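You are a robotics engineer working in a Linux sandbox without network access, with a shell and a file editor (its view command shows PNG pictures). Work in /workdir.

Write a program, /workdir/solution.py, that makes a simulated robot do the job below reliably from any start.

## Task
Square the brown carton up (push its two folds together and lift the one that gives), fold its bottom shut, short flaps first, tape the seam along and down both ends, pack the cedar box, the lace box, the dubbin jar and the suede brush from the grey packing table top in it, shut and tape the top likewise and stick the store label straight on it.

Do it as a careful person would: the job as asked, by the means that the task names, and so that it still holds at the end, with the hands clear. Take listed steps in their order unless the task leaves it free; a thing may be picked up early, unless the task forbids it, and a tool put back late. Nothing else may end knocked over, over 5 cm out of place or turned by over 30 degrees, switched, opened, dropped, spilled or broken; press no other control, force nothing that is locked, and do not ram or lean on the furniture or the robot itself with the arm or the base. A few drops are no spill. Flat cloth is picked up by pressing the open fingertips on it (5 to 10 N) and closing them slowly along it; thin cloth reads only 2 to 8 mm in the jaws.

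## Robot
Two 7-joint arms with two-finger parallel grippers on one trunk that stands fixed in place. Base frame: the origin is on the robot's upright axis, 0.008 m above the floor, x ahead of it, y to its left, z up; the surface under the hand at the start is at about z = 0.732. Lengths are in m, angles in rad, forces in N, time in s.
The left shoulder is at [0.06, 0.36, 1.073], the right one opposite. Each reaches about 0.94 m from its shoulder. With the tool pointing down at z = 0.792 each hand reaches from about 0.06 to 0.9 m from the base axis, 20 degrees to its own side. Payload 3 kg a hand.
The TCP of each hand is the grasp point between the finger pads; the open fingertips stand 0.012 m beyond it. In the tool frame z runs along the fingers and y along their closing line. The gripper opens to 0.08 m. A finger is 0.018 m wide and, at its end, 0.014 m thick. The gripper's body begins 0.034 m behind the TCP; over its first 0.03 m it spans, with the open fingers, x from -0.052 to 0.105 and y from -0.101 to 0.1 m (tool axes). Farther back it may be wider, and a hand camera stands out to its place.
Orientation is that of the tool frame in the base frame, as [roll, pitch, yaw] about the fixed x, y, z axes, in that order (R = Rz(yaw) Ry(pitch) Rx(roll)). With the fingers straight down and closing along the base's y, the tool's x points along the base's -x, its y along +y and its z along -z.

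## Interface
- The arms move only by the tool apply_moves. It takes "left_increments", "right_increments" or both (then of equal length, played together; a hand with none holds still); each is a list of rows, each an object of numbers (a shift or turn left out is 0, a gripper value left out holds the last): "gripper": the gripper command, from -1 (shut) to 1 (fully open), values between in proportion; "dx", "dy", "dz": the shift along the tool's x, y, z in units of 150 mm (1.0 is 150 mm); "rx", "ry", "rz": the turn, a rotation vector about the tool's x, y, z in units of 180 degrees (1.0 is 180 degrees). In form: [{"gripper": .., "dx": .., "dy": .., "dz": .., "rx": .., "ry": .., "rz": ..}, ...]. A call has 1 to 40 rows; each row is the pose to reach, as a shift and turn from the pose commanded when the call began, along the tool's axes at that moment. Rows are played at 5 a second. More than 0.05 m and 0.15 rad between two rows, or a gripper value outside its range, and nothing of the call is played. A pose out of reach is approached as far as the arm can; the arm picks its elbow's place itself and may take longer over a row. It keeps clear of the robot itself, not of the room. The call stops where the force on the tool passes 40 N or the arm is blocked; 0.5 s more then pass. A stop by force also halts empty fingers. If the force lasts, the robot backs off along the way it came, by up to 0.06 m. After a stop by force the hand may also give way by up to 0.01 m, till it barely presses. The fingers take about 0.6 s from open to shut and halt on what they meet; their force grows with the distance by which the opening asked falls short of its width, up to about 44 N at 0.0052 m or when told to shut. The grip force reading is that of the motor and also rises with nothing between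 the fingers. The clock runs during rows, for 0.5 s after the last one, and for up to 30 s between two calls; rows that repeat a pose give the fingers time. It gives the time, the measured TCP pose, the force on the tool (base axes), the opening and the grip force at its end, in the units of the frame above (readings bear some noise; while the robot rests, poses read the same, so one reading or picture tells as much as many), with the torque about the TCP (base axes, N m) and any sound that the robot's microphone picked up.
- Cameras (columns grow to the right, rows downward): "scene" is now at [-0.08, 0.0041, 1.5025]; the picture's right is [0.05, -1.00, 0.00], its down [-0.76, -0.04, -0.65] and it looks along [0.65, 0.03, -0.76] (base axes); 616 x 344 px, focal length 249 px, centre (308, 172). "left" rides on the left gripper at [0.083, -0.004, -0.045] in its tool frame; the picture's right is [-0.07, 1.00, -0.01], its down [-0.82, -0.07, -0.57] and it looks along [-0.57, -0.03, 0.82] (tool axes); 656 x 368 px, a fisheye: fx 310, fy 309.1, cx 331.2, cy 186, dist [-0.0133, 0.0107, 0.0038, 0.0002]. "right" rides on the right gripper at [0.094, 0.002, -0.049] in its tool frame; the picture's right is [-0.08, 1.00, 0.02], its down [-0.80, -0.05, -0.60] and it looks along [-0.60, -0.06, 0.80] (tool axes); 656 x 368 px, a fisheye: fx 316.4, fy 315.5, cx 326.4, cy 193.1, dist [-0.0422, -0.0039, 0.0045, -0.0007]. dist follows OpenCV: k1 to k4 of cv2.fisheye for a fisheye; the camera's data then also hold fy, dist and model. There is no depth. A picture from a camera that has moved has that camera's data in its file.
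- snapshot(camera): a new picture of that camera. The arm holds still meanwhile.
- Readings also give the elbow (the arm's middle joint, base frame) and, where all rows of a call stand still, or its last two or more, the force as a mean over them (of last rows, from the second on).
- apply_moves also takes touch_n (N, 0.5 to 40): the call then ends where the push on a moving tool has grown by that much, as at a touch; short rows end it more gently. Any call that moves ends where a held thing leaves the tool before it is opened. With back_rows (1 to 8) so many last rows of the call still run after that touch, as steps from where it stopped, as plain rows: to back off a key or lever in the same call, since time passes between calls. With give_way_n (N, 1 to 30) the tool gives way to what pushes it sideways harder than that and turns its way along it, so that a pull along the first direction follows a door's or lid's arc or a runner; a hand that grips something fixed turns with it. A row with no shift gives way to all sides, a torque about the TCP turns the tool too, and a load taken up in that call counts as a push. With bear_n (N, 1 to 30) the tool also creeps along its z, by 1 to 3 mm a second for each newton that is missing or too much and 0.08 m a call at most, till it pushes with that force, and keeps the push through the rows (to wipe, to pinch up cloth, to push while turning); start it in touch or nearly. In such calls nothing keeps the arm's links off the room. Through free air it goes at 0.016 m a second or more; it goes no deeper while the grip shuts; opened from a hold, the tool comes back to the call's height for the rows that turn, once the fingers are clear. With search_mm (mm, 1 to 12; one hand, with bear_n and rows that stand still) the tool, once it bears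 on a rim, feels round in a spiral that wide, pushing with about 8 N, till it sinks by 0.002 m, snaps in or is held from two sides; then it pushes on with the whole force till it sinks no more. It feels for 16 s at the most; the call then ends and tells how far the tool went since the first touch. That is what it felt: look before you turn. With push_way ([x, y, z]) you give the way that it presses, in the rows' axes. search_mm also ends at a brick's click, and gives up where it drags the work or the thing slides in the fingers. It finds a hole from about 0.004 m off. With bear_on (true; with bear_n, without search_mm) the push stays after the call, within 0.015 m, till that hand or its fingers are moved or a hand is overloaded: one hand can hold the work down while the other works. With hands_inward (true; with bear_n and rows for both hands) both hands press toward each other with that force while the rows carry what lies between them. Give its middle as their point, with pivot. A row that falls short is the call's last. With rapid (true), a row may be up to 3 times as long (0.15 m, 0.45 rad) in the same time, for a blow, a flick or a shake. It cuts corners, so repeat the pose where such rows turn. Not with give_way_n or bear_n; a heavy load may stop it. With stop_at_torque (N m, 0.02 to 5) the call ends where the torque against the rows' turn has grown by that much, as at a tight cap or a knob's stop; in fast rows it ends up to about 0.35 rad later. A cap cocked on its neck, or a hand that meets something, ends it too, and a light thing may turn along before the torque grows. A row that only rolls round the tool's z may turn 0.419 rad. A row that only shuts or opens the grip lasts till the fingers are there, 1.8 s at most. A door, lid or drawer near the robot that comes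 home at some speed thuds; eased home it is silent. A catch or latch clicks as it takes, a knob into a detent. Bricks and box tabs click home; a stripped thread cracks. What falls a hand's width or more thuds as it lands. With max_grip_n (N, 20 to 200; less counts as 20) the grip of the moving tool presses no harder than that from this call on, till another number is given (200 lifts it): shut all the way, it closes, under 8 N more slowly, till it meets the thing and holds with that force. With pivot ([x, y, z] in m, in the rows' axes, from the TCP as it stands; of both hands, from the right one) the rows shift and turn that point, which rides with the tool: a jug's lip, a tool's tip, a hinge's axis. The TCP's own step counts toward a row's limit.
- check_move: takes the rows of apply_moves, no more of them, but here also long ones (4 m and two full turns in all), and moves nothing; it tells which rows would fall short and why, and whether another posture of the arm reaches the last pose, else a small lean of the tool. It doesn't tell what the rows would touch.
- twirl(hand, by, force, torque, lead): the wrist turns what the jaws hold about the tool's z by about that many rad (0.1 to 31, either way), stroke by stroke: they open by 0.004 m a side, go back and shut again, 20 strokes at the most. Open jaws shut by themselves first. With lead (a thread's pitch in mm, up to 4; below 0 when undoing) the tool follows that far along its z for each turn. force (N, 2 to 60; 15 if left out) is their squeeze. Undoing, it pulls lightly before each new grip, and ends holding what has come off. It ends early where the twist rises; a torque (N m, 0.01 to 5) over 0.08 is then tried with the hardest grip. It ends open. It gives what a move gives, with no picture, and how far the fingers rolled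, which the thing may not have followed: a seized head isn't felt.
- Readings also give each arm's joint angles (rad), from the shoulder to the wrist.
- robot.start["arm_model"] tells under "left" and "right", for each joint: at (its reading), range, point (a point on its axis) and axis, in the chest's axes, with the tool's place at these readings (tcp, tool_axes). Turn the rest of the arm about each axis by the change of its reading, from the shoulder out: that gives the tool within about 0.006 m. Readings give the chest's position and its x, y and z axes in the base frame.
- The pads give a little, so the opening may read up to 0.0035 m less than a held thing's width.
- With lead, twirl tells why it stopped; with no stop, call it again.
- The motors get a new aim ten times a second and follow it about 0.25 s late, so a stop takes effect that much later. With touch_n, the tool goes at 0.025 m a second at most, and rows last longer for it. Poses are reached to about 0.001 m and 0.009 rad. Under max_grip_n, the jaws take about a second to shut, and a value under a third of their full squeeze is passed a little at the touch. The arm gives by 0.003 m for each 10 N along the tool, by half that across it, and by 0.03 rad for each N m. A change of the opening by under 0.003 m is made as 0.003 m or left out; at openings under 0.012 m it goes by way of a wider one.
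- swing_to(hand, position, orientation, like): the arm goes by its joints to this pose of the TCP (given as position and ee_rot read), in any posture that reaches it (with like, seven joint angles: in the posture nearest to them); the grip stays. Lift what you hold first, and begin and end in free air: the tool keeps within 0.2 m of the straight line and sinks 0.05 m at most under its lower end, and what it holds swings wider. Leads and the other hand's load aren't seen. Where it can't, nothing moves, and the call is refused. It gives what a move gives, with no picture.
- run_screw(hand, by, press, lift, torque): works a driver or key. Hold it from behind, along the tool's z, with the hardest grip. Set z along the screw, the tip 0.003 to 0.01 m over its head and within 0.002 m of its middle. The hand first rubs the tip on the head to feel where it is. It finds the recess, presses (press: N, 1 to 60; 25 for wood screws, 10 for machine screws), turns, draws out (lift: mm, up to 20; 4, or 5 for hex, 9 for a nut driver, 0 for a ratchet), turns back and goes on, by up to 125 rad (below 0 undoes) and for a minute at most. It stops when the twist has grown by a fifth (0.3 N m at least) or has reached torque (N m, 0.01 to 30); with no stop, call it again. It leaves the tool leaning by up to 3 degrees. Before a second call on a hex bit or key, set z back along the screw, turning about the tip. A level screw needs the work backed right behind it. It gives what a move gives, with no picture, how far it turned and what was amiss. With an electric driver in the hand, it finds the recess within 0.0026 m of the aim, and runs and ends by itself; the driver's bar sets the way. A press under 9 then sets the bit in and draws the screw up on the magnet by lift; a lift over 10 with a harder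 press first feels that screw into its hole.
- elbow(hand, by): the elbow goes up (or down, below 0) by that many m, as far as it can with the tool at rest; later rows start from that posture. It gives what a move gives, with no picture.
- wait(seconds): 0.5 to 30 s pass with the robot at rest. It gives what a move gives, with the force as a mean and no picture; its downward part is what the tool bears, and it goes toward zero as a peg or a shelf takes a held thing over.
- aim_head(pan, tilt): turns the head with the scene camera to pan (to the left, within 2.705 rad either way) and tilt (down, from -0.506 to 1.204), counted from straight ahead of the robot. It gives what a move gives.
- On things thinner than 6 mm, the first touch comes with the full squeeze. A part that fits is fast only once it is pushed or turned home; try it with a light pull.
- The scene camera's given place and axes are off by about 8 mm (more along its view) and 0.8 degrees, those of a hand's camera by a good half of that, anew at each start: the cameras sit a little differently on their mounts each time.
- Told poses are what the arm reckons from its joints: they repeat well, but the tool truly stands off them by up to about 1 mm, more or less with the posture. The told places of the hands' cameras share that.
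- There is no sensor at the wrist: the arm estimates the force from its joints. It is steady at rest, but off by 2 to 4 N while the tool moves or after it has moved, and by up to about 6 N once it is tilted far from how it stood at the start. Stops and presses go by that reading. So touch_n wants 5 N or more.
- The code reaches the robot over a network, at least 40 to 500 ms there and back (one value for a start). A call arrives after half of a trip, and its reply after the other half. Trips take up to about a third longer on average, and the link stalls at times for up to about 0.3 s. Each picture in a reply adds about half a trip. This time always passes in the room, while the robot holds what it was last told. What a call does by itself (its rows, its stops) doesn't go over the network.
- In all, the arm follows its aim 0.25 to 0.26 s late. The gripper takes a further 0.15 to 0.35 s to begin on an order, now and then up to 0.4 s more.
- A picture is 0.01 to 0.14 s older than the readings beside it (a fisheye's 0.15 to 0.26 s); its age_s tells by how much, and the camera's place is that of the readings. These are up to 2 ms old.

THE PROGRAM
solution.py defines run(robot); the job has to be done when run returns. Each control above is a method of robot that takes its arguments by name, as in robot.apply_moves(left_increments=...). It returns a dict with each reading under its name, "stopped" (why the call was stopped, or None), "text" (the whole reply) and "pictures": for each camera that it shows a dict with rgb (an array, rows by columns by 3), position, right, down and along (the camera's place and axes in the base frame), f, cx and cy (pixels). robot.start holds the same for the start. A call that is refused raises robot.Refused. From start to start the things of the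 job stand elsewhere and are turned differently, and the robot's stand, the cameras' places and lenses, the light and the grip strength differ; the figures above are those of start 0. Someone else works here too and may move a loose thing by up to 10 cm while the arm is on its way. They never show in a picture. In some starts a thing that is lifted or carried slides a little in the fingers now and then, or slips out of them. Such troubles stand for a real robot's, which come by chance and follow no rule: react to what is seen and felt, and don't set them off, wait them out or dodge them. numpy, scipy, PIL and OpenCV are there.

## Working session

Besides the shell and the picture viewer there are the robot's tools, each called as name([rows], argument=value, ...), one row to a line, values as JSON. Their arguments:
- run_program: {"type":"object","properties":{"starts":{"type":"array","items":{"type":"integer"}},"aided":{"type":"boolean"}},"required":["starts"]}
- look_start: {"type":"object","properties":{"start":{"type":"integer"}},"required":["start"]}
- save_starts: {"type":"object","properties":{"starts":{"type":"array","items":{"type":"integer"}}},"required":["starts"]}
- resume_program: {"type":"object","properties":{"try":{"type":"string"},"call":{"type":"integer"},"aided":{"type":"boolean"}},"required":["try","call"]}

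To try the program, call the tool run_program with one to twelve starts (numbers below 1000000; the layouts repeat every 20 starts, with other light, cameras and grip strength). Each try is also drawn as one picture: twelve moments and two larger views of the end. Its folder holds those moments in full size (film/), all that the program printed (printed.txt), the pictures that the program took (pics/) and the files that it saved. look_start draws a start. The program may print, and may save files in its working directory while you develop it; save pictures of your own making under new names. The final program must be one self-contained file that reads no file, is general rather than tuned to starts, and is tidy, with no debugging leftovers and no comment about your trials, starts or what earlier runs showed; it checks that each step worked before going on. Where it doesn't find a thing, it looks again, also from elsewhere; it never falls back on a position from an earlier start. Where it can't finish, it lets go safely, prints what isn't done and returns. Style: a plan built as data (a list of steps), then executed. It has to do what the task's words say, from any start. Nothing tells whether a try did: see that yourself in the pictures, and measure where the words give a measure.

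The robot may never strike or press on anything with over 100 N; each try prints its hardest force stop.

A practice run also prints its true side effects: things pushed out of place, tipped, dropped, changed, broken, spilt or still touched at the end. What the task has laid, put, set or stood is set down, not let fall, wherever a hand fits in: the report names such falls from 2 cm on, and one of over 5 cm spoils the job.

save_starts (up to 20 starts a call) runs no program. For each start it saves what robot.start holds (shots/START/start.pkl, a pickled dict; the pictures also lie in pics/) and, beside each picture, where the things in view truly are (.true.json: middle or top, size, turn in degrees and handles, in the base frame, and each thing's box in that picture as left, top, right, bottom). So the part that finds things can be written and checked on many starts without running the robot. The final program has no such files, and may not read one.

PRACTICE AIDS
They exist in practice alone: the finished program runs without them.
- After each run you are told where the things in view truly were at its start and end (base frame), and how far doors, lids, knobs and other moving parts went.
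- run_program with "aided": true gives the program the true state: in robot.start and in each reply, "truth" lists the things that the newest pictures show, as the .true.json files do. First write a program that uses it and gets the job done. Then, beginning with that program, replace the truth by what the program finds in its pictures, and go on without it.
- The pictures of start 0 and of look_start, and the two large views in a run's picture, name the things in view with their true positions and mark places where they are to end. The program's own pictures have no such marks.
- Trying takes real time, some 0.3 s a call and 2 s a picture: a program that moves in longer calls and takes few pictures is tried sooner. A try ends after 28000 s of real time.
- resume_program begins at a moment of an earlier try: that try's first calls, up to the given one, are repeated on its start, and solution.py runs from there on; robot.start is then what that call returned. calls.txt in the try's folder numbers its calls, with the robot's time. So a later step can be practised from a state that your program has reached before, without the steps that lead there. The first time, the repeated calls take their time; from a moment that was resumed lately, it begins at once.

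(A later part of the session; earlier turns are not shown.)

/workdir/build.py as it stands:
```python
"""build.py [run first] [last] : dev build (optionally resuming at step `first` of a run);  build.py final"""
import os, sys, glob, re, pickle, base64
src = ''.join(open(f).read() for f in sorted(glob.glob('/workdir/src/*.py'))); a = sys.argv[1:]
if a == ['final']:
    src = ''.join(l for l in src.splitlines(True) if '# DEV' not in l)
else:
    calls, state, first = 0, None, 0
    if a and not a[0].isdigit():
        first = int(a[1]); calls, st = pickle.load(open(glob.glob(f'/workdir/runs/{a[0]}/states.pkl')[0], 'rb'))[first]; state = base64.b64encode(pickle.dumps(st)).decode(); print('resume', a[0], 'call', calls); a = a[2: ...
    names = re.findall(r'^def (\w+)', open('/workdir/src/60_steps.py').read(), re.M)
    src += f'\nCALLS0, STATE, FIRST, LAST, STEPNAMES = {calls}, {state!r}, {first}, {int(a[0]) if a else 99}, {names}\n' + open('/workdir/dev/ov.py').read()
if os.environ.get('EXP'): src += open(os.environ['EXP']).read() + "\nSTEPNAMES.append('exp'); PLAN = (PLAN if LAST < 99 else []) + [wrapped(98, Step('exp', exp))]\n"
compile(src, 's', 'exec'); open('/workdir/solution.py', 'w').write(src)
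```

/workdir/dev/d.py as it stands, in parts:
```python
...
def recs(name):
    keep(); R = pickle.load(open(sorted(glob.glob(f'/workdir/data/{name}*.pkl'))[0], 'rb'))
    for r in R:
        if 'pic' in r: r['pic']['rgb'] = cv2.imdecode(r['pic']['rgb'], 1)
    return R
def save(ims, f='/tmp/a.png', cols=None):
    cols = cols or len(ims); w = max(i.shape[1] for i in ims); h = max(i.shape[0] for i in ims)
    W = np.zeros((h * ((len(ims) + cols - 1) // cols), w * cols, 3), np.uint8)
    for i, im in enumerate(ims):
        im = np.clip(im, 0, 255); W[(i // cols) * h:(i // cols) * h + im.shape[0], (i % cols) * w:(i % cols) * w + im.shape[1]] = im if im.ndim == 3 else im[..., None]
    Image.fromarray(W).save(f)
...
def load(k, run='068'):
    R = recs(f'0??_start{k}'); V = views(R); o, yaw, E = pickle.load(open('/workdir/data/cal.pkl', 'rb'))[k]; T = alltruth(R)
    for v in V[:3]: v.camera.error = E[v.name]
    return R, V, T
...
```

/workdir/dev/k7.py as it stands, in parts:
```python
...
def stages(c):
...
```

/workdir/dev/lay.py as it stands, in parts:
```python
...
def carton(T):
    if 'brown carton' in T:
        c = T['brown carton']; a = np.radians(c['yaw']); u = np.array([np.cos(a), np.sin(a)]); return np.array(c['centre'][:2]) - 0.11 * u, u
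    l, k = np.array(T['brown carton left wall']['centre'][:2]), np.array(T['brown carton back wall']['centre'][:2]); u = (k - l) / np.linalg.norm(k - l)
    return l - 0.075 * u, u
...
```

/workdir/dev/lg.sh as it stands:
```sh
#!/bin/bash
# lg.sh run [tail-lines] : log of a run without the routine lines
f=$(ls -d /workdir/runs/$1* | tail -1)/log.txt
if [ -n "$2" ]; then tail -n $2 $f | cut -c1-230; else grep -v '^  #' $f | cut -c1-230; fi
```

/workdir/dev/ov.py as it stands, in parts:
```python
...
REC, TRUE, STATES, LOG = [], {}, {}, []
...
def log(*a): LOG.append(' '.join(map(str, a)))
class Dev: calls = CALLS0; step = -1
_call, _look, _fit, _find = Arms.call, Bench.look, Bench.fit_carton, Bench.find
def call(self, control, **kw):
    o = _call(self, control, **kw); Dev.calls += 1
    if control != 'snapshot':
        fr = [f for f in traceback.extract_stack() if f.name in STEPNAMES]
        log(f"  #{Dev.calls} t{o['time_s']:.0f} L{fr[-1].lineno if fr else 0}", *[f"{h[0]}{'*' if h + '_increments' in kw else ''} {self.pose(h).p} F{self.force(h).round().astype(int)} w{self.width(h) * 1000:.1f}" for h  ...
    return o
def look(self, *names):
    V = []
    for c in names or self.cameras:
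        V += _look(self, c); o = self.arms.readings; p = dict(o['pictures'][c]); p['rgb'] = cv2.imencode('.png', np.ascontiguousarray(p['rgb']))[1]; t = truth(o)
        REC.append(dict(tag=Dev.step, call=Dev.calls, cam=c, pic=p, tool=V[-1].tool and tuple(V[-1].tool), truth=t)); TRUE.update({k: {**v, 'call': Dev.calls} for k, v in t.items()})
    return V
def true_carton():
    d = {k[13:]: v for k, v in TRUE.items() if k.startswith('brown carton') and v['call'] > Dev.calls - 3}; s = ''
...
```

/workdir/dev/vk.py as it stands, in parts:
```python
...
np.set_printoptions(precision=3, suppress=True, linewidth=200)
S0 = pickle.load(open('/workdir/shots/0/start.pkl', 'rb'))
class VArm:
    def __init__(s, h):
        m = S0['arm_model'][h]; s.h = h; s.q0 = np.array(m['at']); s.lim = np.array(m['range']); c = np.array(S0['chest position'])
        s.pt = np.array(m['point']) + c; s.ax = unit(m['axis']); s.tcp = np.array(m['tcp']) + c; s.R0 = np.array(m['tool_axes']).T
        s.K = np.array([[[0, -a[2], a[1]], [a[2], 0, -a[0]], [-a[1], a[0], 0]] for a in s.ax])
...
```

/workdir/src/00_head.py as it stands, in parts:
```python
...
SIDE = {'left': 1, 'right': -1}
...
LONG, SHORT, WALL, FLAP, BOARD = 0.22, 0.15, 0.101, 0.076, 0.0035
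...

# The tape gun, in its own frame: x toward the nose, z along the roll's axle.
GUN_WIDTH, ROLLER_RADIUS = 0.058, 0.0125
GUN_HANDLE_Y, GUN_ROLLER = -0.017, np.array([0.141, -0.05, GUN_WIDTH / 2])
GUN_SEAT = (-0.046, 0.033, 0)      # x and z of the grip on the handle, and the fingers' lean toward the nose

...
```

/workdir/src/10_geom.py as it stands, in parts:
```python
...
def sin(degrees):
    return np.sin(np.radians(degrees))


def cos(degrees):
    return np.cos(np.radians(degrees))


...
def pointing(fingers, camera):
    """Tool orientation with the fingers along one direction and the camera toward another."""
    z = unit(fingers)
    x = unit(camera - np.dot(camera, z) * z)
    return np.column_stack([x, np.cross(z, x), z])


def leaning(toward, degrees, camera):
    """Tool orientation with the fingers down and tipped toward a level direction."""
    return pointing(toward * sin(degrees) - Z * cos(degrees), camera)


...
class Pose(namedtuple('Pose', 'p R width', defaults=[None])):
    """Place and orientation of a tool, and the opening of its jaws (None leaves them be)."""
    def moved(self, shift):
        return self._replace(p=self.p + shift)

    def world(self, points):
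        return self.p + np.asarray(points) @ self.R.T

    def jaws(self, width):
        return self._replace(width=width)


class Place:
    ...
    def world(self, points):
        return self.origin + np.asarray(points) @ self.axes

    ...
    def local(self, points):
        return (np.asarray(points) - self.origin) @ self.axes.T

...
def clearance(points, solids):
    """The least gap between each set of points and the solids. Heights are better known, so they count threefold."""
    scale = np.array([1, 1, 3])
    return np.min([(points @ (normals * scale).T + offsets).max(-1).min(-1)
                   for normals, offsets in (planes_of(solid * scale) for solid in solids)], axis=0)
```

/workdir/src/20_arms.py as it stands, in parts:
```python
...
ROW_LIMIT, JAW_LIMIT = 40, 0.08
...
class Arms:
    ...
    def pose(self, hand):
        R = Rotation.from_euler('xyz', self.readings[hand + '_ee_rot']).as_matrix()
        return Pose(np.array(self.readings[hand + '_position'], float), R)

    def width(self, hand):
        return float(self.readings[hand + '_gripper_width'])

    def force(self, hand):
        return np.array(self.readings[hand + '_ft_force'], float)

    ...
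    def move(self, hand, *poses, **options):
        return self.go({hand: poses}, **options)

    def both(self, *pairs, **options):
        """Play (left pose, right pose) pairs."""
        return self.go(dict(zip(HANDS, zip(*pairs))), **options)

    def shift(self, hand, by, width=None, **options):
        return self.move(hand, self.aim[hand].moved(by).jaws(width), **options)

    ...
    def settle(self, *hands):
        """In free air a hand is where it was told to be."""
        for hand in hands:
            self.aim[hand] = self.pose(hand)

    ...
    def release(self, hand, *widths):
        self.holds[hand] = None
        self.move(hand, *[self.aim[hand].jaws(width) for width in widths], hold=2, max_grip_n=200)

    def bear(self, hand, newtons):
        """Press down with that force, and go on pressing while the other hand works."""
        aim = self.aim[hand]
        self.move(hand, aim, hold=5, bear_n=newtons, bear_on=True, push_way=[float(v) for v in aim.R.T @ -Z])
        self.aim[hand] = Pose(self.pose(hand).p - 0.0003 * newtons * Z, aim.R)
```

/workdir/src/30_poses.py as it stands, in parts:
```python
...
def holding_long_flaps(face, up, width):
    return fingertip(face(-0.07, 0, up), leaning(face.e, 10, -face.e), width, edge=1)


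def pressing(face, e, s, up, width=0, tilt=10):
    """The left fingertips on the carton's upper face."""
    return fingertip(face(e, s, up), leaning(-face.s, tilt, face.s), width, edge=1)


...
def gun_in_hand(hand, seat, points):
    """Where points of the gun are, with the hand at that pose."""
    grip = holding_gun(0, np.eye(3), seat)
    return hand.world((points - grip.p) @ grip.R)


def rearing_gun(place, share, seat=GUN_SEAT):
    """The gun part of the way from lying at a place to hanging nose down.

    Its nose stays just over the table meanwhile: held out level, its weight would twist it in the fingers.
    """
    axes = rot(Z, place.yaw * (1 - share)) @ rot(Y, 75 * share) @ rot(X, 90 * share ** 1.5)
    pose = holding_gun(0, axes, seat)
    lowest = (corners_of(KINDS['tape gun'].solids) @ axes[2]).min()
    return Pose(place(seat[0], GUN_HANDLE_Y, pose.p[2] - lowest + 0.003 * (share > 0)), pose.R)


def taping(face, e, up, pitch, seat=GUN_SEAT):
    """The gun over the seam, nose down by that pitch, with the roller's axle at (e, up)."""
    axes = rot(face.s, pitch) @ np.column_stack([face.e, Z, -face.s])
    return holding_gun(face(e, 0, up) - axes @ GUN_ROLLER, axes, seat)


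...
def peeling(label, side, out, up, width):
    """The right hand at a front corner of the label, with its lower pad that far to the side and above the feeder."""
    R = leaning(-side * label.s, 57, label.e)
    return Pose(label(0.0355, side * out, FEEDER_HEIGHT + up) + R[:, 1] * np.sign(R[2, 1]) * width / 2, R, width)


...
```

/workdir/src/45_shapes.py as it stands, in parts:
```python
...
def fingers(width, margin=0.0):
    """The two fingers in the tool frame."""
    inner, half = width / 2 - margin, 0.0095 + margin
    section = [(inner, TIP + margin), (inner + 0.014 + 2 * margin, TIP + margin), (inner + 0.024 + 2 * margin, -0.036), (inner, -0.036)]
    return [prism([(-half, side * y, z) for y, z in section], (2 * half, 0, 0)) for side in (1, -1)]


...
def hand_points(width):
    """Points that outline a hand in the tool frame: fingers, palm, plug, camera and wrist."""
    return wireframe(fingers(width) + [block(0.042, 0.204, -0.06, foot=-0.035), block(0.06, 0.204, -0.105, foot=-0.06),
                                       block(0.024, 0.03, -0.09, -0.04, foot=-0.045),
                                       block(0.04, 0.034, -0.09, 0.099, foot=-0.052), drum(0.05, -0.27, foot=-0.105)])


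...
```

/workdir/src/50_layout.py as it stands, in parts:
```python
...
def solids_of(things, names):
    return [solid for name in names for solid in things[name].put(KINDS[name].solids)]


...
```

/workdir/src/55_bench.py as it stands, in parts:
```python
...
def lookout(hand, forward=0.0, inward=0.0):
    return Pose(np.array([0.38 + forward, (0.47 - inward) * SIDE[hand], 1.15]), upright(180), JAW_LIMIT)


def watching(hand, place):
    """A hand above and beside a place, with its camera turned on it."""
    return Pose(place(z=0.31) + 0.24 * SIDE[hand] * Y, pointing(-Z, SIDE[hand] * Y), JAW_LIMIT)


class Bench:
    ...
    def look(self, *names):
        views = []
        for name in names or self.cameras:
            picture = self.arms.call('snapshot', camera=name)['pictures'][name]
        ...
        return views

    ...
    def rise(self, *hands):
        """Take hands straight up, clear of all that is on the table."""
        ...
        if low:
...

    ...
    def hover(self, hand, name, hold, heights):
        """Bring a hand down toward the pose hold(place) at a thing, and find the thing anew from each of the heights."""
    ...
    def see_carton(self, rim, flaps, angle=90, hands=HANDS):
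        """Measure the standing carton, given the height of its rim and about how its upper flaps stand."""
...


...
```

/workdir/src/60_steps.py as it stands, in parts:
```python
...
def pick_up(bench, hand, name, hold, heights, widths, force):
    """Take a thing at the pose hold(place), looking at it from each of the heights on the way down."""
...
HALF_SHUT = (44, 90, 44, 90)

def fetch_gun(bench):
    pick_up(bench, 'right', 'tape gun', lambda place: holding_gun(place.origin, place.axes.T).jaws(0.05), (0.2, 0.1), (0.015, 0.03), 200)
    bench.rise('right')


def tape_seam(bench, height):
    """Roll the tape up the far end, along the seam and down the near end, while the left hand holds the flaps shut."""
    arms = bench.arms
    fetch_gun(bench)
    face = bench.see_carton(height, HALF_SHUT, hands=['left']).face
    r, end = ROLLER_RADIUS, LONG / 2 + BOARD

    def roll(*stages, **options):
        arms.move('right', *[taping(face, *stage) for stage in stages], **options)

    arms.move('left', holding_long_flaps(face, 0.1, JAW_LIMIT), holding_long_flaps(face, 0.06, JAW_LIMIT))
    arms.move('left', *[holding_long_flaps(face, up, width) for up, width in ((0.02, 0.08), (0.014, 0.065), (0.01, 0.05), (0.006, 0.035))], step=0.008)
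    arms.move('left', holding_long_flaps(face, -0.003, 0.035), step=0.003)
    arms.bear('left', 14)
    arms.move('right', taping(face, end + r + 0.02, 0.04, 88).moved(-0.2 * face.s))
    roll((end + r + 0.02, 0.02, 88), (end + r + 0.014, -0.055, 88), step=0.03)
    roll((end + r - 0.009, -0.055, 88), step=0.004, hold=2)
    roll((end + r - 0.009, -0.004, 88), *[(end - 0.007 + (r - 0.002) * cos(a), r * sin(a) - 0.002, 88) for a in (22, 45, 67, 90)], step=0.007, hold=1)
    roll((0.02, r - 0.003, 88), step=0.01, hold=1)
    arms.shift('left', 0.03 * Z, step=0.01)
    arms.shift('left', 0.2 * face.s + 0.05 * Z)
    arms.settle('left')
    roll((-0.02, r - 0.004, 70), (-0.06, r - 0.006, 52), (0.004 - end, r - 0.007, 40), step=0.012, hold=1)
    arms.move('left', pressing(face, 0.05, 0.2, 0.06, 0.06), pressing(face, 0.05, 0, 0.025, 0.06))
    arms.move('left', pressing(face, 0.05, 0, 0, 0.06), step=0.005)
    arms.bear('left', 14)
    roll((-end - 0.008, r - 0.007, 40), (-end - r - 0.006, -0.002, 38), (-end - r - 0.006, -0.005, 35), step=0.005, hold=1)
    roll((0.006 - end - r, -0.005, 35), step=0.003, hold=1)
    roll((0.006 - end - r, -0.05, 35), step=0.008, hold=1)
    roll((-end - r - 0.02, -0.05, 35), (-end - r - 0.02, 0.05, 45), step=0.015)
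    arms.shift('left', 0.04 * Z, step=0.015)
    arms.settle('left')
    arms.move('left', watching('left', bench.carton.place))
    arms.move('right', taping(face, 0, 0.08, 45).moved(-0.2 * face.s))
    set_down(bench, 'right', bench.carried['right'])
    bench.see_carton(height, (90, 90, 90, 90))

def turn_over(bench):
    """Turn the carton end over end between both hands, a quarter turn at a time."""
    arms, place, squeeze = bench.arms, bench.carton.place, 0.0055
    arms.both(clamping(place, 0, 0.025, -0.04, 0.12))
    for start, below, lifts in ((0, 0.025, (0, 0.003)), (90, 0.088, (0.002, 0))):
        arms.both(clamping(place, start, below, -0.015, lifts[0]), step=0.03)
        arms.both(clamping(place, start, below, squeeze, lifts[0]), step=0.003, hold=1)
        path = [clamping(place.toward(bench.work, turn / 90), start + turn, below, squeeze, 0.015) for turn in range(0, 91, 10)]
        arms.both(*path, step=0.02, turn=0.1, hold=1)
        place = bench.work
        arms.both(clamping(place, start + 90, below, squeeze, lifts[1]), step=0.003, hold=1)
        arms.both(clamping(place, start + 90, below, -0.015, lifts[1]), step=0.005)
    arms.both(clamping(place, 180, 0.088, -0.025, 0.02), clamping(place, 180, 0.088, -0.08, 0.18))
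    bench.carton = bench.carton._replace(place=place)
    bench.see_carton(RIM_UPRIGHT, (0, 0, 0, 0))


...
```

```bash
cd /workdir
python3 - <<'E'
s=open('src/30_poses.py').read()
s=s.replace("    return Pose(place(seat[0], GUN_HANDLE_Y, pose.p[2] - lowest + 0.003 * (share > 0)), pose.R)","    into_reach = np.clip(0.55 - place.origin[0], -0.12, 0.06) * share\n    return Pose(place(seat[0] + into_reach, GUN_HANDLE_Y, pose.p[2] - lowest + 0.003 * (share > 0)), pose.R)")
open('src/30_poses.py','w').write(s)
s=open('src/55_bench.py').read()
s=s.replace("Pose(place(z=0.31) + 0.24 * SIDE[hand] * Y, pointing(-Z, SIDE[hand] * Y), JAW_LIMIT)","Pose(place(z=0.33) + 0.23 * SIDE[hand] * Y, leaning(-SIDE[hand] * Y, 10, SIDE[hand] * Y), JAW_LIMIT)")
open('src/55_bench.py','w').write(s)
s=open('src/60_steps.py').read()
a=s.index('def fetch_gun'); b=s.index('def turn_over')
s=s[:a]+'''def fetch_gun(bench):
    """Take the gun by its handle and rear it up. Returns how it sits in the fingers."""
    arms, things = bench.arms, bench.things
    feeder = solids_of(things, ['label'])

    def seat_at(place):
        clear = clearance(rearing_gun(place, 0).world(hand_points(0.05)), feeder) > 0.006
        return GUN_SEAT if clear else HIGH_GUN_SEAT

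    pick_up(bench, 'right', 'tape gun', lambda place: rearing_gun(place, 0, seat_at(place)).jaws(0.05), (0.2, 0.1), (0.015, 0.03), 200)
    place = things['tape gun']
    bench.look('right')  # DEV
    arms.move('right', *[rearing_gun(place, share, seat_at(place)) for share in np.linspace(0.1, 1, 10)], step=0.015, turn=0.1)
    return seat_at(place)


def return_gun(bench, seat):
    arms, place = bench.arms, bench.things['tape gun']
    arms.move('right', rearing_gun(place, 1, seat).moved(0.1 * Z), rearing_gun(place, 1, seat).moved(0.02 * Z))
    arms.move('right', *[rearing_gun(place, share, seat) for share in np.linspace(1, 0.02, 11)], step=0.012, turn=0.1)
    arms.move('right', rearing_gun(place, 0, seat), step=0.002, touch_n=10)
    arms.release('right', 0.05)
    bench.rise('right')


def tape_seam(bench, height):
    """Roll the tape up the far end, along the seam and down the near end, while the left hand holds the flaps shut."""
    arms = bench.arms
    face = bench.see_carton(height, HALF_SHUT).face
    r, end = ROLLER_RADIUS, LONG / 2 + BOARD

    def roll(*stages, **options):
        arms.move('right', *[taping(face, *stage, seat) for stage in stages], **options)
        log('ROLL', stages[-1][2], face.local(gun_in_hand(arms.pose('right'), seat, GUN_ROLLER)) * 1000, 'give', (face.local(gun_in_hand(arms.pose('right'), seat, GUN_ROLLER)) - [stages[-1][0], 0, stages[-1][1]]) * 1000)  # DEV

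    arms.both((holding_long_flaps(face, 0.1, JAW_LIMIT), lookout('right', 0.12, 0.1)))
    arms.move('left', holding_long_flaps(face, 0.06, JAW_LIMIT))
    arms.move('left', *[holding_long_flaps(face, up, width) for up, width in ((0.02, 0.08), (0.014, 0.065), (0.01, 0.05), (0.006, 0.035))], step=0.008)
    arms.move('left', holding_long_flaps(face, -0.003, 0.035), step=0.003)
    arms.bear('left', 14)
    seat = fetch_gun(bench)
    arms.shift('right', 0.1 * Z)
    arms.move('right', taping(face, end + r + 0.02, 0.04, 88, seat).moved(-0.12 * face.s))
    roll((end + r + 0.02, 0.02, 88), (end + r + 0.014, -0.055, 88), step=0.03)
    bench.look('right', 'scene')  # DEV
    roll((end + r - 0.009, -0.055, 88), step=0.004, hold=2)
    roll((end + r - 0.009, -0.004, 88), *[(end - 0.007 + (r - 0.002) * cos(a), r * sin(a) - 0.002, 88) for a in (22, 45, 67, 90)], step=0.007, hold=1)
    roll((0.02, r - 0.003, 88), step=0.01, hold=1)
    arms.shift('left', 0.03 * Z, step=0.01)
    arms.shift('left', 0.2 * face.s + 0.05 * Z)
    arms.settle('left')
    bench.look('right', 'scene')  # DEV
    roll((-0.02, r - 0.004, 70), (-0.06, r - 0.006, 52), (0.004 - end, r - 0.007, 40), step=0.012, hold=1)
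    arms.move('left', pressing(face, 0.05, 0.2, 0.07, 0.06), pressing(face, 0.05, 0, 0.07, 0.06), pressing(face, 0.05, 0, 0.025, 0.06))
    arms.move('left', pressing(face, 0.05, 0, 0, 0.06), step=0.005)
    arms.bear('left', 14)
    roll((-end - 0.008, r - 0.007, 40), (-end - r - 0.006, -0.002, 38), (-end - r - 0.006, -0.005, 35), step=0.005, hold=1)
    roll((0.006 - end - r, -0.005, 35), step=0.003, hold=1)
    roll((0.006 - end - r, -0.05, 35), step=0.008, hold=1)
    roll((-end - r - 0.02, -0.05, 35), (-end - r - 0.02, 0.03, 45), step=0.015)
    arms.shift('left', 0.04 * Z, step=0.015)
    arms.settle('left')
    arms.move('left', watching('left', bench.carton.place))
    roll((-0.08, 0.06, 55), (0.05, 0.07, 80))
    bench.look('right', 'scene')  # DEV
    return_gun(bench, seat)
    bench.see_carton(height, (90, 90, 90, 90))


'''+s[b:]
open('src/60_steps.py','w').write(s)
s=open('src/00_head.py').read()
s=s.replace("toward the nose\n\nLABEL","toward the nose\nHIGH_GUN_SEAT = (-0.046, 0.042, 0)      # keeps the palm above the label feeder\n\nLABEL")
open('src/00_head.py','w').write(s)
s=open('dev/ov.py').read()
s=s.replace("""w{self.width(h) * 1000:.1f}" for""","""w{self.width(h) * 1000:.1f}{jm(self, h)}" for""")
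s=s.replace("def call(self, control","""def jm(arms, h):
    q = np.array(arms.readings[h + '_joint angles']); lim = np.array(LIM[h]); m = np.minimum(q - lim[:, 0], lim[:, 1] - q)
    return f' J{m.argmin() + 1}:{m.min():.2f}' if m.min() < 0.15 else ''
def call(self, control""")
import pickle
S0=pickle.load(open('shots/0/start.pkl','rb')); import numpy as np
s=s.replace("class Dev:","LIM = "+repr({h:np.array(S0['arm_model'][h]['range']).tolist() for h in ('left','right')})+"\nclass Dev:")
s=s.replace("    return V\ndef true_carton","""    g = TRUE.get('red tape gun')
    if self.arms.holds['right'] == 0.015 and g: p = self.arms.pose('right'); log('GUN in hand', p.R.T @ (g['centre'] - p.p), 'tilt', g['tilt'])
    return V
def true_carton""")
open('dev/ov.py','w').write(s)
E
python3 build.py 070_start104 8
```

```text
resume 070_start104 call 110
```

resume_program(try="070_start104", call=110, aided=true)

```text
start 104: the program ran to its end; ended at 718 s after 252 calls; force stops 0; side effects: none; picture: runs/072_start104/film.png
truly, at the start (base frame, m): brown carton middle [0.541, 0.052, 0.745], turned -94.0 degrees; cedar box middle [0.622, 0.439, 0.762], turned -30.0 degrees; brown carton inside top [0.496, 0.055, 0.822], turned -94.0 degrees; lace box middle [0.639, 0.25, 0.757], turned 108.0 degrees; dubbin jar middle [0.483, 0.305, 0.766], turned 76.0 degrees; suede brush middle [0.473, 0.403, 0.76], turned 45.0 degrees; store label middle [0.486, -0.475, 0.819], turned -104.0 degrees; brown carton back wall middle [0.529, -0.098, 0.755], turned to 178.0 degrees (shut 90.0, open 0.0); brown carton back top flap middle [0.618, -0.105, 0.755], turned to 0.0 degrees (shut 90.0, open 0.0); brown carton back bottom flap middle [0.441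, -0.091, 0.755], turned to 0.0 degrees (shut 90.0, open 0.0); red tape gun middle [0.549, -0.292, 0.773], turned 2.0 degrees; brown carton front top flap middle [0.629, 0.045, 0.745], turned to 0.0 degrees (shut 90.0, open 0.0); brown carton left wall middle [0.544, 0.087, 0.752], turned to 2.0 degrees (shut 90.0, open 0.0); brown carton front bottom flap middle [0.452, 0.059, 0.745], turned to 0.0 degrees (shut 90.0, open 0.0); brown carton left top flap middle [0.628, 0.08, 0.752], turned to 0.0 degrees (shut 90.0, open 0.0); brown carton left bottom flap middle [0.459, 0.093, 0.752], turned to 0.0 degrees (shut 90.0, open 0.0)
truly, at the end (base frame, m): brown carton middle [0.549, -0.029, 0.796], turned 175.0 degrees; store label middle [0.486, -0.475, 0.819], turned -104.0 degrees; label feeder middle [0.523, -0.484, 0.781], turned -104.0 degrees
truly, parts that move: brown carton back wall turns from 90 (shut) to 0 (open) degrees: 178 at the start, 92.4 to 178 on the way, 92.5 at the end; brown carton back top flap turns from 90 (shut) to 0 (open) degrees: 0 at the start, -49.4 to 90.3 on the way, 90.3 at the end; brown carton back bottom flap turns from 90 (shut) to 0 (open) degrees: 0 at the start, 0 to 90.3 on the way, 90 at the end; brown carton front top flap turns from 90 (shut) to 0 (open) degrees: 0 at the start, -48.5 to 90.3 on the way, 90.3 at the end; brown carton left wall turns from 90 (shut) to 0 (open) degrees: 2 at the start, 2 to 87.6 on the way, 87.5 at the end; brown carton front bottom flap turns from 90 (shut) to 0 (open) degrees: 0 at the start, 0 to 90.3 on the way, 90 at the end; brown carton left top flap turns from 90 (shut) to 0 (open) degrees: 0 at the start, 0 to 97.3 on the way, 90 at the end; brown carton left bottom flap turns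 from 90 (shut) to 0 (open) degrees: 0 at the start, 0 to 90 on the way, 89.7 at the end
```

```bash
cd /workdir && dev/lg.sh 072; dev/lg.sh 072 8
```

```text
STEP 8 tape the bottom @110
CARTON seen [0.544 0.038] [-5.  87.7 55.2 90.  32.4 90. ] agr 0.69 | true [0.542 0.038 0.87 ] front [0.533, -0.039, 0.87] yaw -4.0 tilt 90 bbf=44 bw=92 fbf=52 lbf=89 lw=88 rbf=88 rw=88
FIND tape gun [ 0.55  -0.293  2.39 ] [2.88 0.79] [ 1. -1.]
FIND tape gun [ 0.548 -0.293  2.444] [2.82 0.69] [-1. -1.]
GUN in hand [-0.048  0.017  0.013] tilt 0
ROLL 88 [139.63   -0.486 -53.754] give [-0.37  -0.486  1.246]
GUN in hand [-0.048  0.017  0.015] tilt 91
ROLL 88 [123.033  -0.578 -54.804] give [ 6.033 -0.578  0.196]
ROLL 88 [105.195   0.356  13.23 ] give [-1.305  0.356  2.73 ]
ROLL 88 [18.263  1.436 13.582] give [-1.737  1.436  4.082]
GUN in hand [-0.049  0.018  0.015] tilt 92
ROLL 40 [-108.383   -0.445    8.601] give [ 1.117 -0.445  3.101]
ROLL 35 [-133.173   -0.531   -3.968] give [-1.173 -0.531  1.032]
ROLL 35 [-123.923   -0.627   -6.731] give [-3.923 -0.627 -1.731]
ROLL 35 [-123.43    -0.685  -51.056] give [-3.43  -0.685 -1.056]
ROLL 45 [-146.641   -0.546   32.052] give [-0.641 -0.546  2.052]
ROLL 80 [49.856 -0.089 70.861] give [-0.144 -0.089  0.861]
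GUN in hand [-0.048  0.016  0.013] tilt 91
CARTON seen [0.544 0.036] [-4.5 88.1 90.1 90.  90.  90. ] agr 0.83 | true [0.542 0.036 0.87 ] front [0.534, -0.04, 0.87] yaw -4.0 tilt 90 bbf=90 bw=93 fbf=90 lbf=90 lw=87 rbf=90 rw=87
STEP 9 turn the carton over @163
CARTON seen [0.549 0.051] [-5.3 93.3 -0.3  1.8 -0.  -1.1] agr 0.82 | true [0.546 0.053 0.796] front [0.543, -0.024, 0.796] yaw 175.0 tilt 90 bbf=90 bw=92 fbf=90 lbf=90 lw=88 rw=88
STEP 10 bend the long top flaps out @180
CARTON seen [0.547 0.051] [ -5.3  92.4 -49.1   1.9 -49.   -0.8] agr 0.86 | true [0.546 0.052 0.796] front [0.542, -0.025, 0.796] yaw 175.0 tilt 90 bbf=90 btf=-49 bw=92 fbf=90 ftf=-48 lbf=90 lw=88 rw=88
STEP 11 pack the suede brush @187
FIND suede brush [ 0.473  0.403 44.915] [0.97 0.71] [-0. -0.]
FIND suede brush [ 0.472  0.402 44.862] [0.95 0.77] [-1. -1.]
CARTON seen [0.548 0.052] [ -5.5  92.6 -49.9   2.5 -50.   -1.1] agr 0.91 | true [0.546 0.052 0.796] front [0.542, -0.025, 0.796] yaw 175.0 tilt 90 btf=-49 bw=92 ftf=-48 lbf=90 lw=88 rw=88
STEP 12 pack the cedar box @204
FIND cedar box [  0.623   0.439 -30.73 ] [0.85 0.81] [ 1. -0.]
FIND cedar box [  0.623   0.439 -30.71 ] [0.83 0.43] [1. 0.]
CARTON seen [0.548 0.052] [ -5.5  92.7 -49.6   2.5 -49.9  -0.9] agr 0.91 | true [0.546 0.052 0.796] front [0.542, -0.025, 0.796] yaw 175.0 tilt 90 btf=-49 bw=92 ftf=-48 lbf=90 lw=88 rw=88
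STEP 13 pack the lace box @222
FIND lace box [  0.725   0.245 266.705] [0.78 0.68] [1. 6.]
FIND lace box [  0.725   0.246 266.812] [0.78 0.4 ] [1. 7.]
CARTON seen [0.548 0.053] [ -5.4  92.6 -49.8   2.3 -49.7  -0.6] agr 0.90 | true [0.546 0.052 0.796] front [0.542, -0.025, 0.796] yaw 175.0 tilt 90 bbf=90 btf=-49 bw=92 ftf=-48 lbf=90 lw=88
STEP 14 pack the dubbin jar @242
FIND dubbin jar [  0.484   0.302 -18.741] [0.95 0.68] [ 1. -3.]
FIND dubbin jar [  0.484   0.302 -18.596] [0.95 0.64] [ 1. -3.]
CARTON seen [0.551 0.052] [ -5.5  92.6 -49.9   2.6 -49.8  -0.4] agr 0.89 | true [0.549 0.051 0.796] front [0.545, -0.026, 0.796] yaw 175.0 tilt 90 bbf=90 btf=-49 bw=92 ftf=-48 lbf=90 lw=88 rbf=90 rw=88
STEP 15 fold the short top flaps @260
CARTON seen [0.551 0.05 ] [ -5.4  92.9 -48.8   2.4 -49.1  -0.6] agr 0.87 | true [0.549 0.051 0.796] front [0.545, -0.026, 0.796] yaw 175.0 tilt 90 bbf=90 btf=-49 bw=92 fbf=90 ftf=-48 lbf=90 lw=88 rw=88
CARTON seen [0.552 0.049] [ -5.4  92.9 -48.1  66.3 -48.9  62.3] agr 0.82 | true [0.55  0.051 0.796] front [0.547, -0.026, 0.796] yaw 175.0 tilt 90 bbf=90 btf=-49 bw=92 fbf=90 ftf=-48 ltf=57 lw=88 rbf=90 rtf=57 rw=88
STEP 16 fold the long top flaps @271
CARTON seen [0.553 0.048] [-5.8 93.1 49.9 90.  42.4 90. ] agr 0.87 | true [0.551 0.049 0.796] front [0.547, -0.028, 0.796] yaw 175.0 tilt 90 bbf=90 btf=41 bw=92 ftf=49 lbf=90 ltf=89 lw=88 rbf=90 rtf=88 rw=88
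STEP 17 tape the top @285
CARTON seen [0.553 0.048] [-5.9 92.9 49.8 90.  42.2 90. ] agr 0.85 | true [0.551 0.049 0.796] front [0.547, -0.028, 0.796] yaw 175.0 tilt 90 btf=41 bw=92 ftf=49 lbf=90 ltf=89 lw=88 rtf=88 rw=88
FIND tape gun [ 0.551 -0.294  2.234] [2.84 0.81] [ 0. -1.]
FIND tape gun [ 0.55  -0.294  2.383] [2.83 0.7 ] [-1. -1.]
GUN in hand [-0.046  0.018  0.013] tilt 0
ROLL 88 [140.384   0.704 -54.98 ] give [0.384 0.704 0.02 ]
GUN in hand [-0.047  0.016  0.014] tilt 91
ROLL 88 [123.634   1.161 -55.504] give [ 6.634  1.161 -0.504]
ROLL 88 [106.428   1.316  11.094] give [-0.072  1.316  0.594]
ROLL 88 [19.798  1.22  11.275] give [-0.202  1.22   1.775]
GUN in hand [-0.047  0.017  0.013] tilt 91
ROLL 40 [-106.575    0.803    7.849] give [2.925 0.803 2.349]
ROLL 35 [-132.47     0.996   -5.692] give [-0.47   0.996 -0.692]
ROLL 35 [-123.769    1.128   -7.399] give [-3.769  1.128 -2.399]
ROLL 35 [-123.275    1.789  -51.745] give [-3.275  1.789 -1.745]
ROLL 45 [-145.613    0.635   30.906] give [0.387 0.635 0.906]
ROLL 80 [50.574  0.705 70.454] give [0.574 0.705 0.454]
GUN in hand [-0.047  0.017  0.013] tilt 90
CARTON seen [0.554 0.047] [-5.9 93.1 90.2 90.  90.  90. ] agr 0.86 | true [0.552 0.049 0.796] front [0.548, -0.028, 0.796] yaw 175.0 tilt 90 btf=90 bw=92 ftf=90 ltf=90 lw=88 rtf=90 rw=88
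STEP 18 stick the label on @338
FIND label [  0.486  -0.476 166.271] [3.3 1. ] [ 0. -1.]
STEP 19 take the hands away @361
  #353 t696 L1542 l [0.58  0.002 0.862] F[-1  1  6] w0.0 r* [ 0.508 -0.044  0.876] F[-7  1 -3] w14.0 
  #354 t697 L1543 l [0.58  0.002 0.862] F[1 0 8] w0.0 r* [ 0.501 -0.113  0.937] F[-6  0 -3] w14.0 
  #355 t706 L1544 l* [0.519 0.007 0.878] F[ 1 -1 -1] w0.0 r [ 0.501 -0.114  0.937] F[-6  0 -3] w14.0 
  #356 t707 L1544 l* [0.52  0.007 0.882] F[ 1  0 -1] w0.0 r [ 0.501 -0.114  0.937] F[-6  0 -3] w14.0 
  #357 t708 L1546 l* [0.519 0.007 1.034] F[1 1 0] w0.0 r* [ 0.501 -0.113  1.034] F[-7 -1 -3] w14.0 
  #358 t714 L1547 l* [0.554 0.277 1.075] F[ 1 -1  1] w79.8 r* [ 0.555 -0.183  1.074] F[-1  0 -1] w79.9 
STEP 19 take the hands away @361
  #362 t718 L1552 l* [0.378 0.47  1.15 ] F[ 2 -1  0] w79.8 r* [ 0.381 -0.471  1.149] F[-1  0 -1] w79.9 
```

View /workdir/runs/072_start104/film.png

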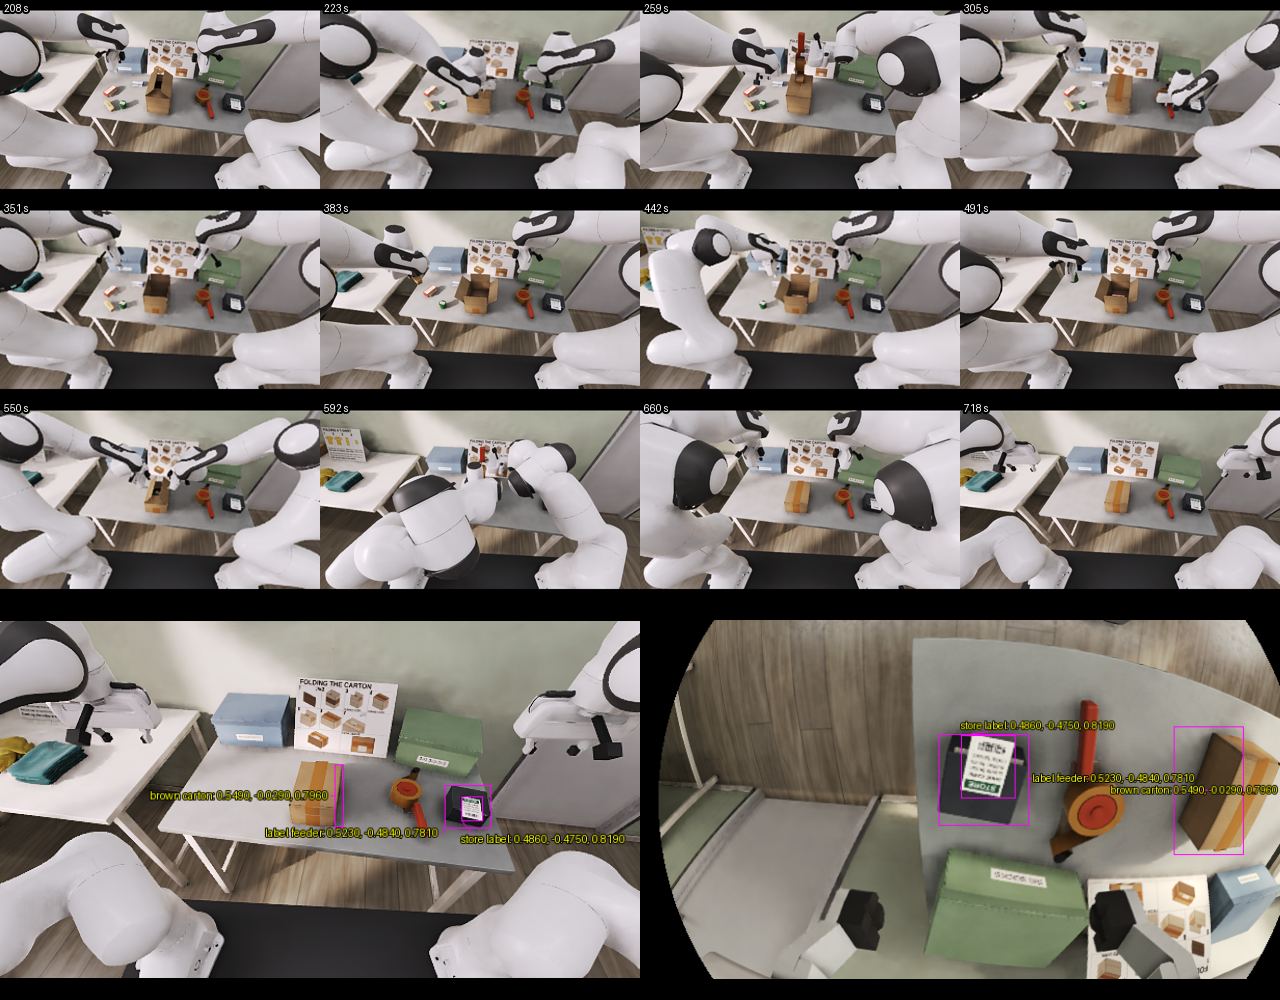

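```bash
cd /workdir; dev/lg.sh 072 24 | head -17; cat dev/e37.py | tail -22
```

```text
  #334 t656 L1434 l [0.551 0.278 1.075] F[2 0 0] w79.9 r* [ 0.506 -0.314  1.034] F[-2  0  0] w49.8 
  #335 t659 L1478 l* [0.551 0.278 1.074] F[2 0 0] w79.9 r* [ 0.553 -0.181  1.075] F[-3  0  0] w79.9 
CARTON seen [0.554 0.047] [-5.9 93.1 90.2 90.  90.  90. ] agr 0.86 | true [0.552 0.049 0.796] front [0.548, -0.028, 0.796] yaw 175.0 tilt 90 btf=90 bw=92 ftf=90 ltf=90 lw=88 rtf=90 rw=88
STEP 18 stick the label on @338
  #339 t665 L1527 l [0.551 0.278 1.075] F[0 0 1] w79.9 r* [ 0.466 -0.47   0.945] F[-2  1  0] w79.9 
FIND label [  0.486  -0.476 166.271] [3.3 1. ] [ 0. -1.]
  #341 t668 L1530 l [0.551 0.279 1.074] F[ 1 -1  1] w79.9 r* [ 0.439 -0.52   0.848] F[-5 -1 -2] w20.0 
  #342 t672 L1531 l [0.552 0.278 1.074] F[ 0 -1  0] w79.9 r* [ 0.446 -0.49   0.825] F[-4 -1 -2] w20.0 
  #343 t676 L1532 l [0.551 0.278 1.074] F[1 0 0] w79.9 r* [ 0.447 -0.486  0.853] F[-5 -1 -1] w0.0 
  #344 t678 L1534 l [0.552 0.278 1.074] F[1 0 0] w79.9 r* [ 0.447 -0.486  0.89 ] F[-4 -2 -2] w0.0 
  #345 t680 L1535 l [0.552 0.278 1.074] F[ 1 -1  1] w79.9 r* [ 0.447 -0.485  0.96 ] F[-4 -2 -2] w0.0 
  #346 t684 L1536 l [0.551 0.278 1.075] F[ 1 -1  1] w79.9 r* [ 0.511 -0.014  0.9  ] F[-7 -1 -3] w0.0 
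  #349 t687 L1538 l [0.551 0.278 1.075] F[ 1 -1  1] w79.9 r* [ 0.511 -0.014  0.868] F[-6 -1 -3] w0.0 
  #350 t690 L1539 l* [0.579 0.001 0.887] F[0 1 0] w0.0 r [ 0.511 -0.014  0.868] F[-8  0 -4] w0.0 
  #351 t692 L1540 l* [0.58  0.002 0.862] F[-1  1  6] w0.0 r [ 0.511 -0.014  0.868] F[-8  0 -3] w0.0 
  #352 t694 L1541 l [0.58  0.002 0.862] F[-1  1  6] w0.0 r* [ 0.511 -0.014  0.875] F[-7  0 -3] w14.0 
  #353 t696 L1542 l [0.58  0.002 0.862] F[-1  1  6] w0.0 r* [ 0.508 -0.044  0.876] F[-7  1 -3] w14.0 
def run(robot):
    b = Bot(robot); zt = 0.737
    o = rot(Z, 152) @ X; c = np.array([0.383, -0.528, 0.812]); w = np.cross(Z, o)
    def lab():
        d = allt(b, ('right',)).get('store label'); return (np.array([o, w, Z]) @ (d['centre'] - c)).round(3), d['yaw'], d['tilt'], d['size'], d['foot_top_z'], FF(b)[1], b.last['right_gripper_width']
    R = lean(-w, 57, o); y = R[:, 1] * np.sign(R[2, 1])
    def P(x, z, g): return (c + 0.0355 * o + x * w + z * Z + y * g / 2, R, g)     # pad centre of the lower finger
    b.go(right=[(c + 0.15 * Z + 0.1 * X, b.cmd['right'][1], 0.03)])
    b.swing('right', *P(0.08, 0.06, 0.02)[:2]); print(b.last['right_joint angles'])
    b.go(right=[P(0.06, 0.003, 0.02)], step=0.01); b.go(right=[P(0.045, -0.003, 0.02), P(0.03, -0.003, 0.02)], step=0.004, hold=2); print(lab(), b.last['right_joint angles'])
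    for z, g in ((0.003, 0.02), (0.008, 0.02), (0.016, 0.02), (0.028, 0.014), (0.033, 0)):
        b.go(right=[P(0.03 - 0.06 + np.sqrt(0.06 ** 2 - z * z), z, g)], step=0.003, hold=3); print(z, g, lab())
    b.go(right=[P(0.02, 0.07, 0)], step=0.006, hold=1); print(lab())
    b.go(right=[P(0.02, 0.13, 0)], step=0.01, hold=1); print(lab())
```

```bash
cd /workdir && cat > dev/x2.py <<'E'

def exp(bench):
    arms = bench.arms; side = 1
    label = bench.hover('right', 'label', lambda place: Pose(place(0.02), pointing(-Z, place.e)), [0.2])
    def show(t):
        bench.look('right'); g = TRUE['store label']
        print(t, label.local(g['centre']), g['yaw'], g['tilt'], g['size'], g['foot_top_z'], 'F', arms.force('right'), arms.width('right'))
    arms.move('right', peeling(label, side, 0.06, 0.1, 0.02), peeling(label, side, 0.06, 0.02, 0.02))
    arms.move('right', *[peeling(label, side, out, up, 0.02) for out, up in ((0.06, 0.003), (0.045, -0.003), (0.03, -0.003))], step=0.004, hold=2); show('under')
    arms.move('right', peeling(label, side, 0.027, 0.004, 0.02), step=0.003, hold=2); show(4)
    arms.move('right', peeling(label, side, 0.027, 0.01, 0.014), step=0.003, hold=2); show(10)
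    arms.move('right', peeling(label, side, 0.026, 0.016, 0.014), step=0.003, hold=2); show(16)
    arms.move('right', peeling(label, side, 0.026, 0.016, 0.0), step=0.003, hold=4); show('shut')
    arms.move('right', peeling(label, side, 0.02, 0.033, 0.0), step=0.003, hold=2); show(33)
    arms.move('right', peeling(label, side, 0.02, 0.07, 0.0), step=0.006, hold=2); show(70)
E
EXP=dev/x2.py python3 build.py 072_start104 18
```

```text
resume 072_start104 call 338
```

resume_program(try="072_start104", call=338, aided=true)

```text
start 104: the program ran to its end; ended at 686 s after 17 calls; force stops 0; side effects: kit label is still touched; picture: runs/073_start104/film.png
truly, at the start (base frame, m): brown carton middle [0.541, 0.052, 0.745], turned -94.0 degrees; cedar box middle [0.622, 0.439, 0.762], turned -30.0 degrees; brown carton inside top [0.496, 0.055, 0.822], turned -94.0 degrees; lace box middle [0.639, 0.25, 0.757], turned 108.0 degrees; dubbin jar middle [0.483, 0.305, 0.766], turned 76.0 degrees; suede brush middle [0.473, 0.403, 0.76], turned 45.0 degrees; store label middle [0.486, -0.475, 0.819], turned -104.0 degrees; brown carton back wall middle [0.529, -0.098, 0.755], turned to 178.0 degrees (shut 90.0, open 0.0); brown carton back top flap middle [0.618, -0.105, 0.755], turned to 0.0 degrees (shut 90.0, open 0.0); brown carton back bottom flap middle [0.441, -0.091, 0.755], turned to 0.0 degrees (shut 90.0, open 0.0); red tape gun middle [0.549, -0.292, 0.773], turned 2.0 degrees; brown carton front top flap middle [0.629, 0.045, 0.745], turned to 0.0 degrees (shut 90.0, open 0.0); brown carton left wall middle [0.544, 0.087, 0.752], turned to 2.0 degrees (shut 90.0, open 0.0); brown carton front bottom flap middle [0.452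, 0.059, 0.745], turned to 0.0 degrees (shut 90.0, open 0.0); brown carton left top flap middle [0.628, 0.08, 0.752], turned to 0.0 degrees (shut 90.0, open 0.0); brown carton left bottom flap middle [0.459, 0.093, 0.752], turned to 0.0 degrees (shut 90.0, open 0.0)
truly, at the end (base frame, m): brown carton middle [0.548, -0.028, 0.796], turned 175.0 degrees; cedar box middle [0.561, 0.051, 0.765], turned -95.0 degrees; lace box middle [0.506, 0.064, 0.796], turned -95.0 degrees; dubbin jar middle [0.559, 0.053, 0.805], turned 59.0 degrees; suede brush middle [0.502, 0.06, 0.767], turned 81.0 degrees; store label middle [0.489, -0.471, 0.866], turned -93.0 degrees; label feeder middle [0.523, -0.484, 0.781], turned -104.0 degrees; red tape gun middle [0.551, -0.294, 0.773], turned 2.0 degrees; brown carton back top flap middle [0.553, 0.087, 0.847], turned to 90.3 degrees (shut 90.0, open 0.0); brown carton back wall middle [0.556, 0.125, 0.796], turned to 92.5 degrees (shut 90.0, open 0.0); brown carton right top flap middle [0.479, 0.057, 0.843], turned to 90.0 degrees (shut 90.0, open 0.0); brown carton left top flap middle [0.625, 0.04, 0.843], turned to 90.0 degrees (shut 90.0, open 0.0); brown carton front top flap middle [0.552, 0.01, 0.847], turned to 90.3 degrees (shut 90.0, open 0.0); brown carton right wall middle [0.441, 0.059, 0.796], turned to 87.5 degrees (shut 90.0, open 0.0); brown carton back bottom flap middle [0.553, 0.087, 0.745], turned to 90.0 degrees (shut 90.0, open 0.0); brown carton left wall middle [0.664, 0.038, 0.796], turned to 87.5 degrees (shut 90.0, open 0.0)
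truly, parts that move: brown carton back wall turns from 90 (shut) to 0 (open) degrees: 178 at the start, 92.4 to 178 on the way, 92.5 at the end; brown carton back top flap turns from 90 (shut) to 0 (open) degrees: 0 at the start, -49.4 to 90.3 on the way, 90.3 at the end; brown carton back bottom flap turns from 90 (shut) to 0 (open) degrees: 0 at the start, 0 to 90.3 on the way, 90 at the end; brown carton front top flap turns from 90 (shut) to 0 (open) degrees: 0 at the start, -48.5 to 90.3 on the way, 90.3 at the end; brown carton left wall turns from 90 (shut) to 0 (open) degrees: 2 at the start, 2 to 87.6 on the way, 87.5 at the end; brown carton front bottom flap turns from 90 (shut) to 0 (open) degrees: 0 at the start, 0 to 90.3 on the way, 90 at the end; brown carton left top flap turns from 90 (shut) to 0 (open) degrees: 0 at the start, 0 to 97.3 on the way, 90 at the end; brown carton left bottom flap turns from 90 (shut) to 0 (open) degrees: 0 at the start, 0 to 90 on the way, 89.7 at the end
under [ 0.001 -0.001  0.074] -104.0 0 [0.06, 0.09, 0.0] [0.818, 0.82] F [-5.5 -1.8 -1.4] 0.02
4 [-0.    -0.001  0.077] -104.0 0 [0.06, 0.09, 0.0] [0.819, 0.826] F [-5.6 -1.5 -1.7] 0.02
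10 [-0.    -0.001  0.08 ] -104.0 0 [0.06, 0.09, 0.0] [0.819, 0.832] F [-4.3 -1.5 -1.6] 0.014
16 [-0.003 -0.001  0.085] -104.0 0 [0.06, 0.09, 0.0] [0.819, 0.841] F [-5.6 -1.2 -1.2] 0.014
shut [-0.001 -0.006  0.083] -96.0 9 [0.06, 0.09, 0.0] [0.819, 0.837] F [-5.  -1.6 -2. ] 0.0003
33 [-0.002 -0.009  0.091] -94.0 29 [0.06, 0.09, 0.0] [0.819, 0.854] F [-4.5 -1.3 -2.6] 0.0003
70 [-0.001 -0.006  0.121] -93.0 39 [0.06, 0.09, 0.0] [0.842, 0.891] F [-3.  -1.1 -2. ] 0.0003
```

```bash
cd /workdir && cat > dev/sh.py <<'E'
"""sh.py run cols cam slice [x0 x1 y0 y1] : recorded pictures"""
exec(open('/workdir/dev/d.py').read())
a=sys.argv[1:]; R=[r for r in recs(a[0]) if r['cam'][0] in a[2]]; R=eval(f'R[{a[3]}]') if ':' in a[3] else [r for r in R if r['call'] in eval(f'[{a[3]}]')]
x0,x1,y0,y1=map(int,a[4:8]) if len(a)>4 else (0,999,0,999); print([r['call'] for r in R])
save([r['pic']['rgb'][y0:y1,x0:x1] for r in R],cols=int(a[1]))
E
python3 dev/sh.py 073 4 r 0:8 160 500 100 368
```

```text
[340, 343, 345, 347, 349, 351, 353, 355]
```

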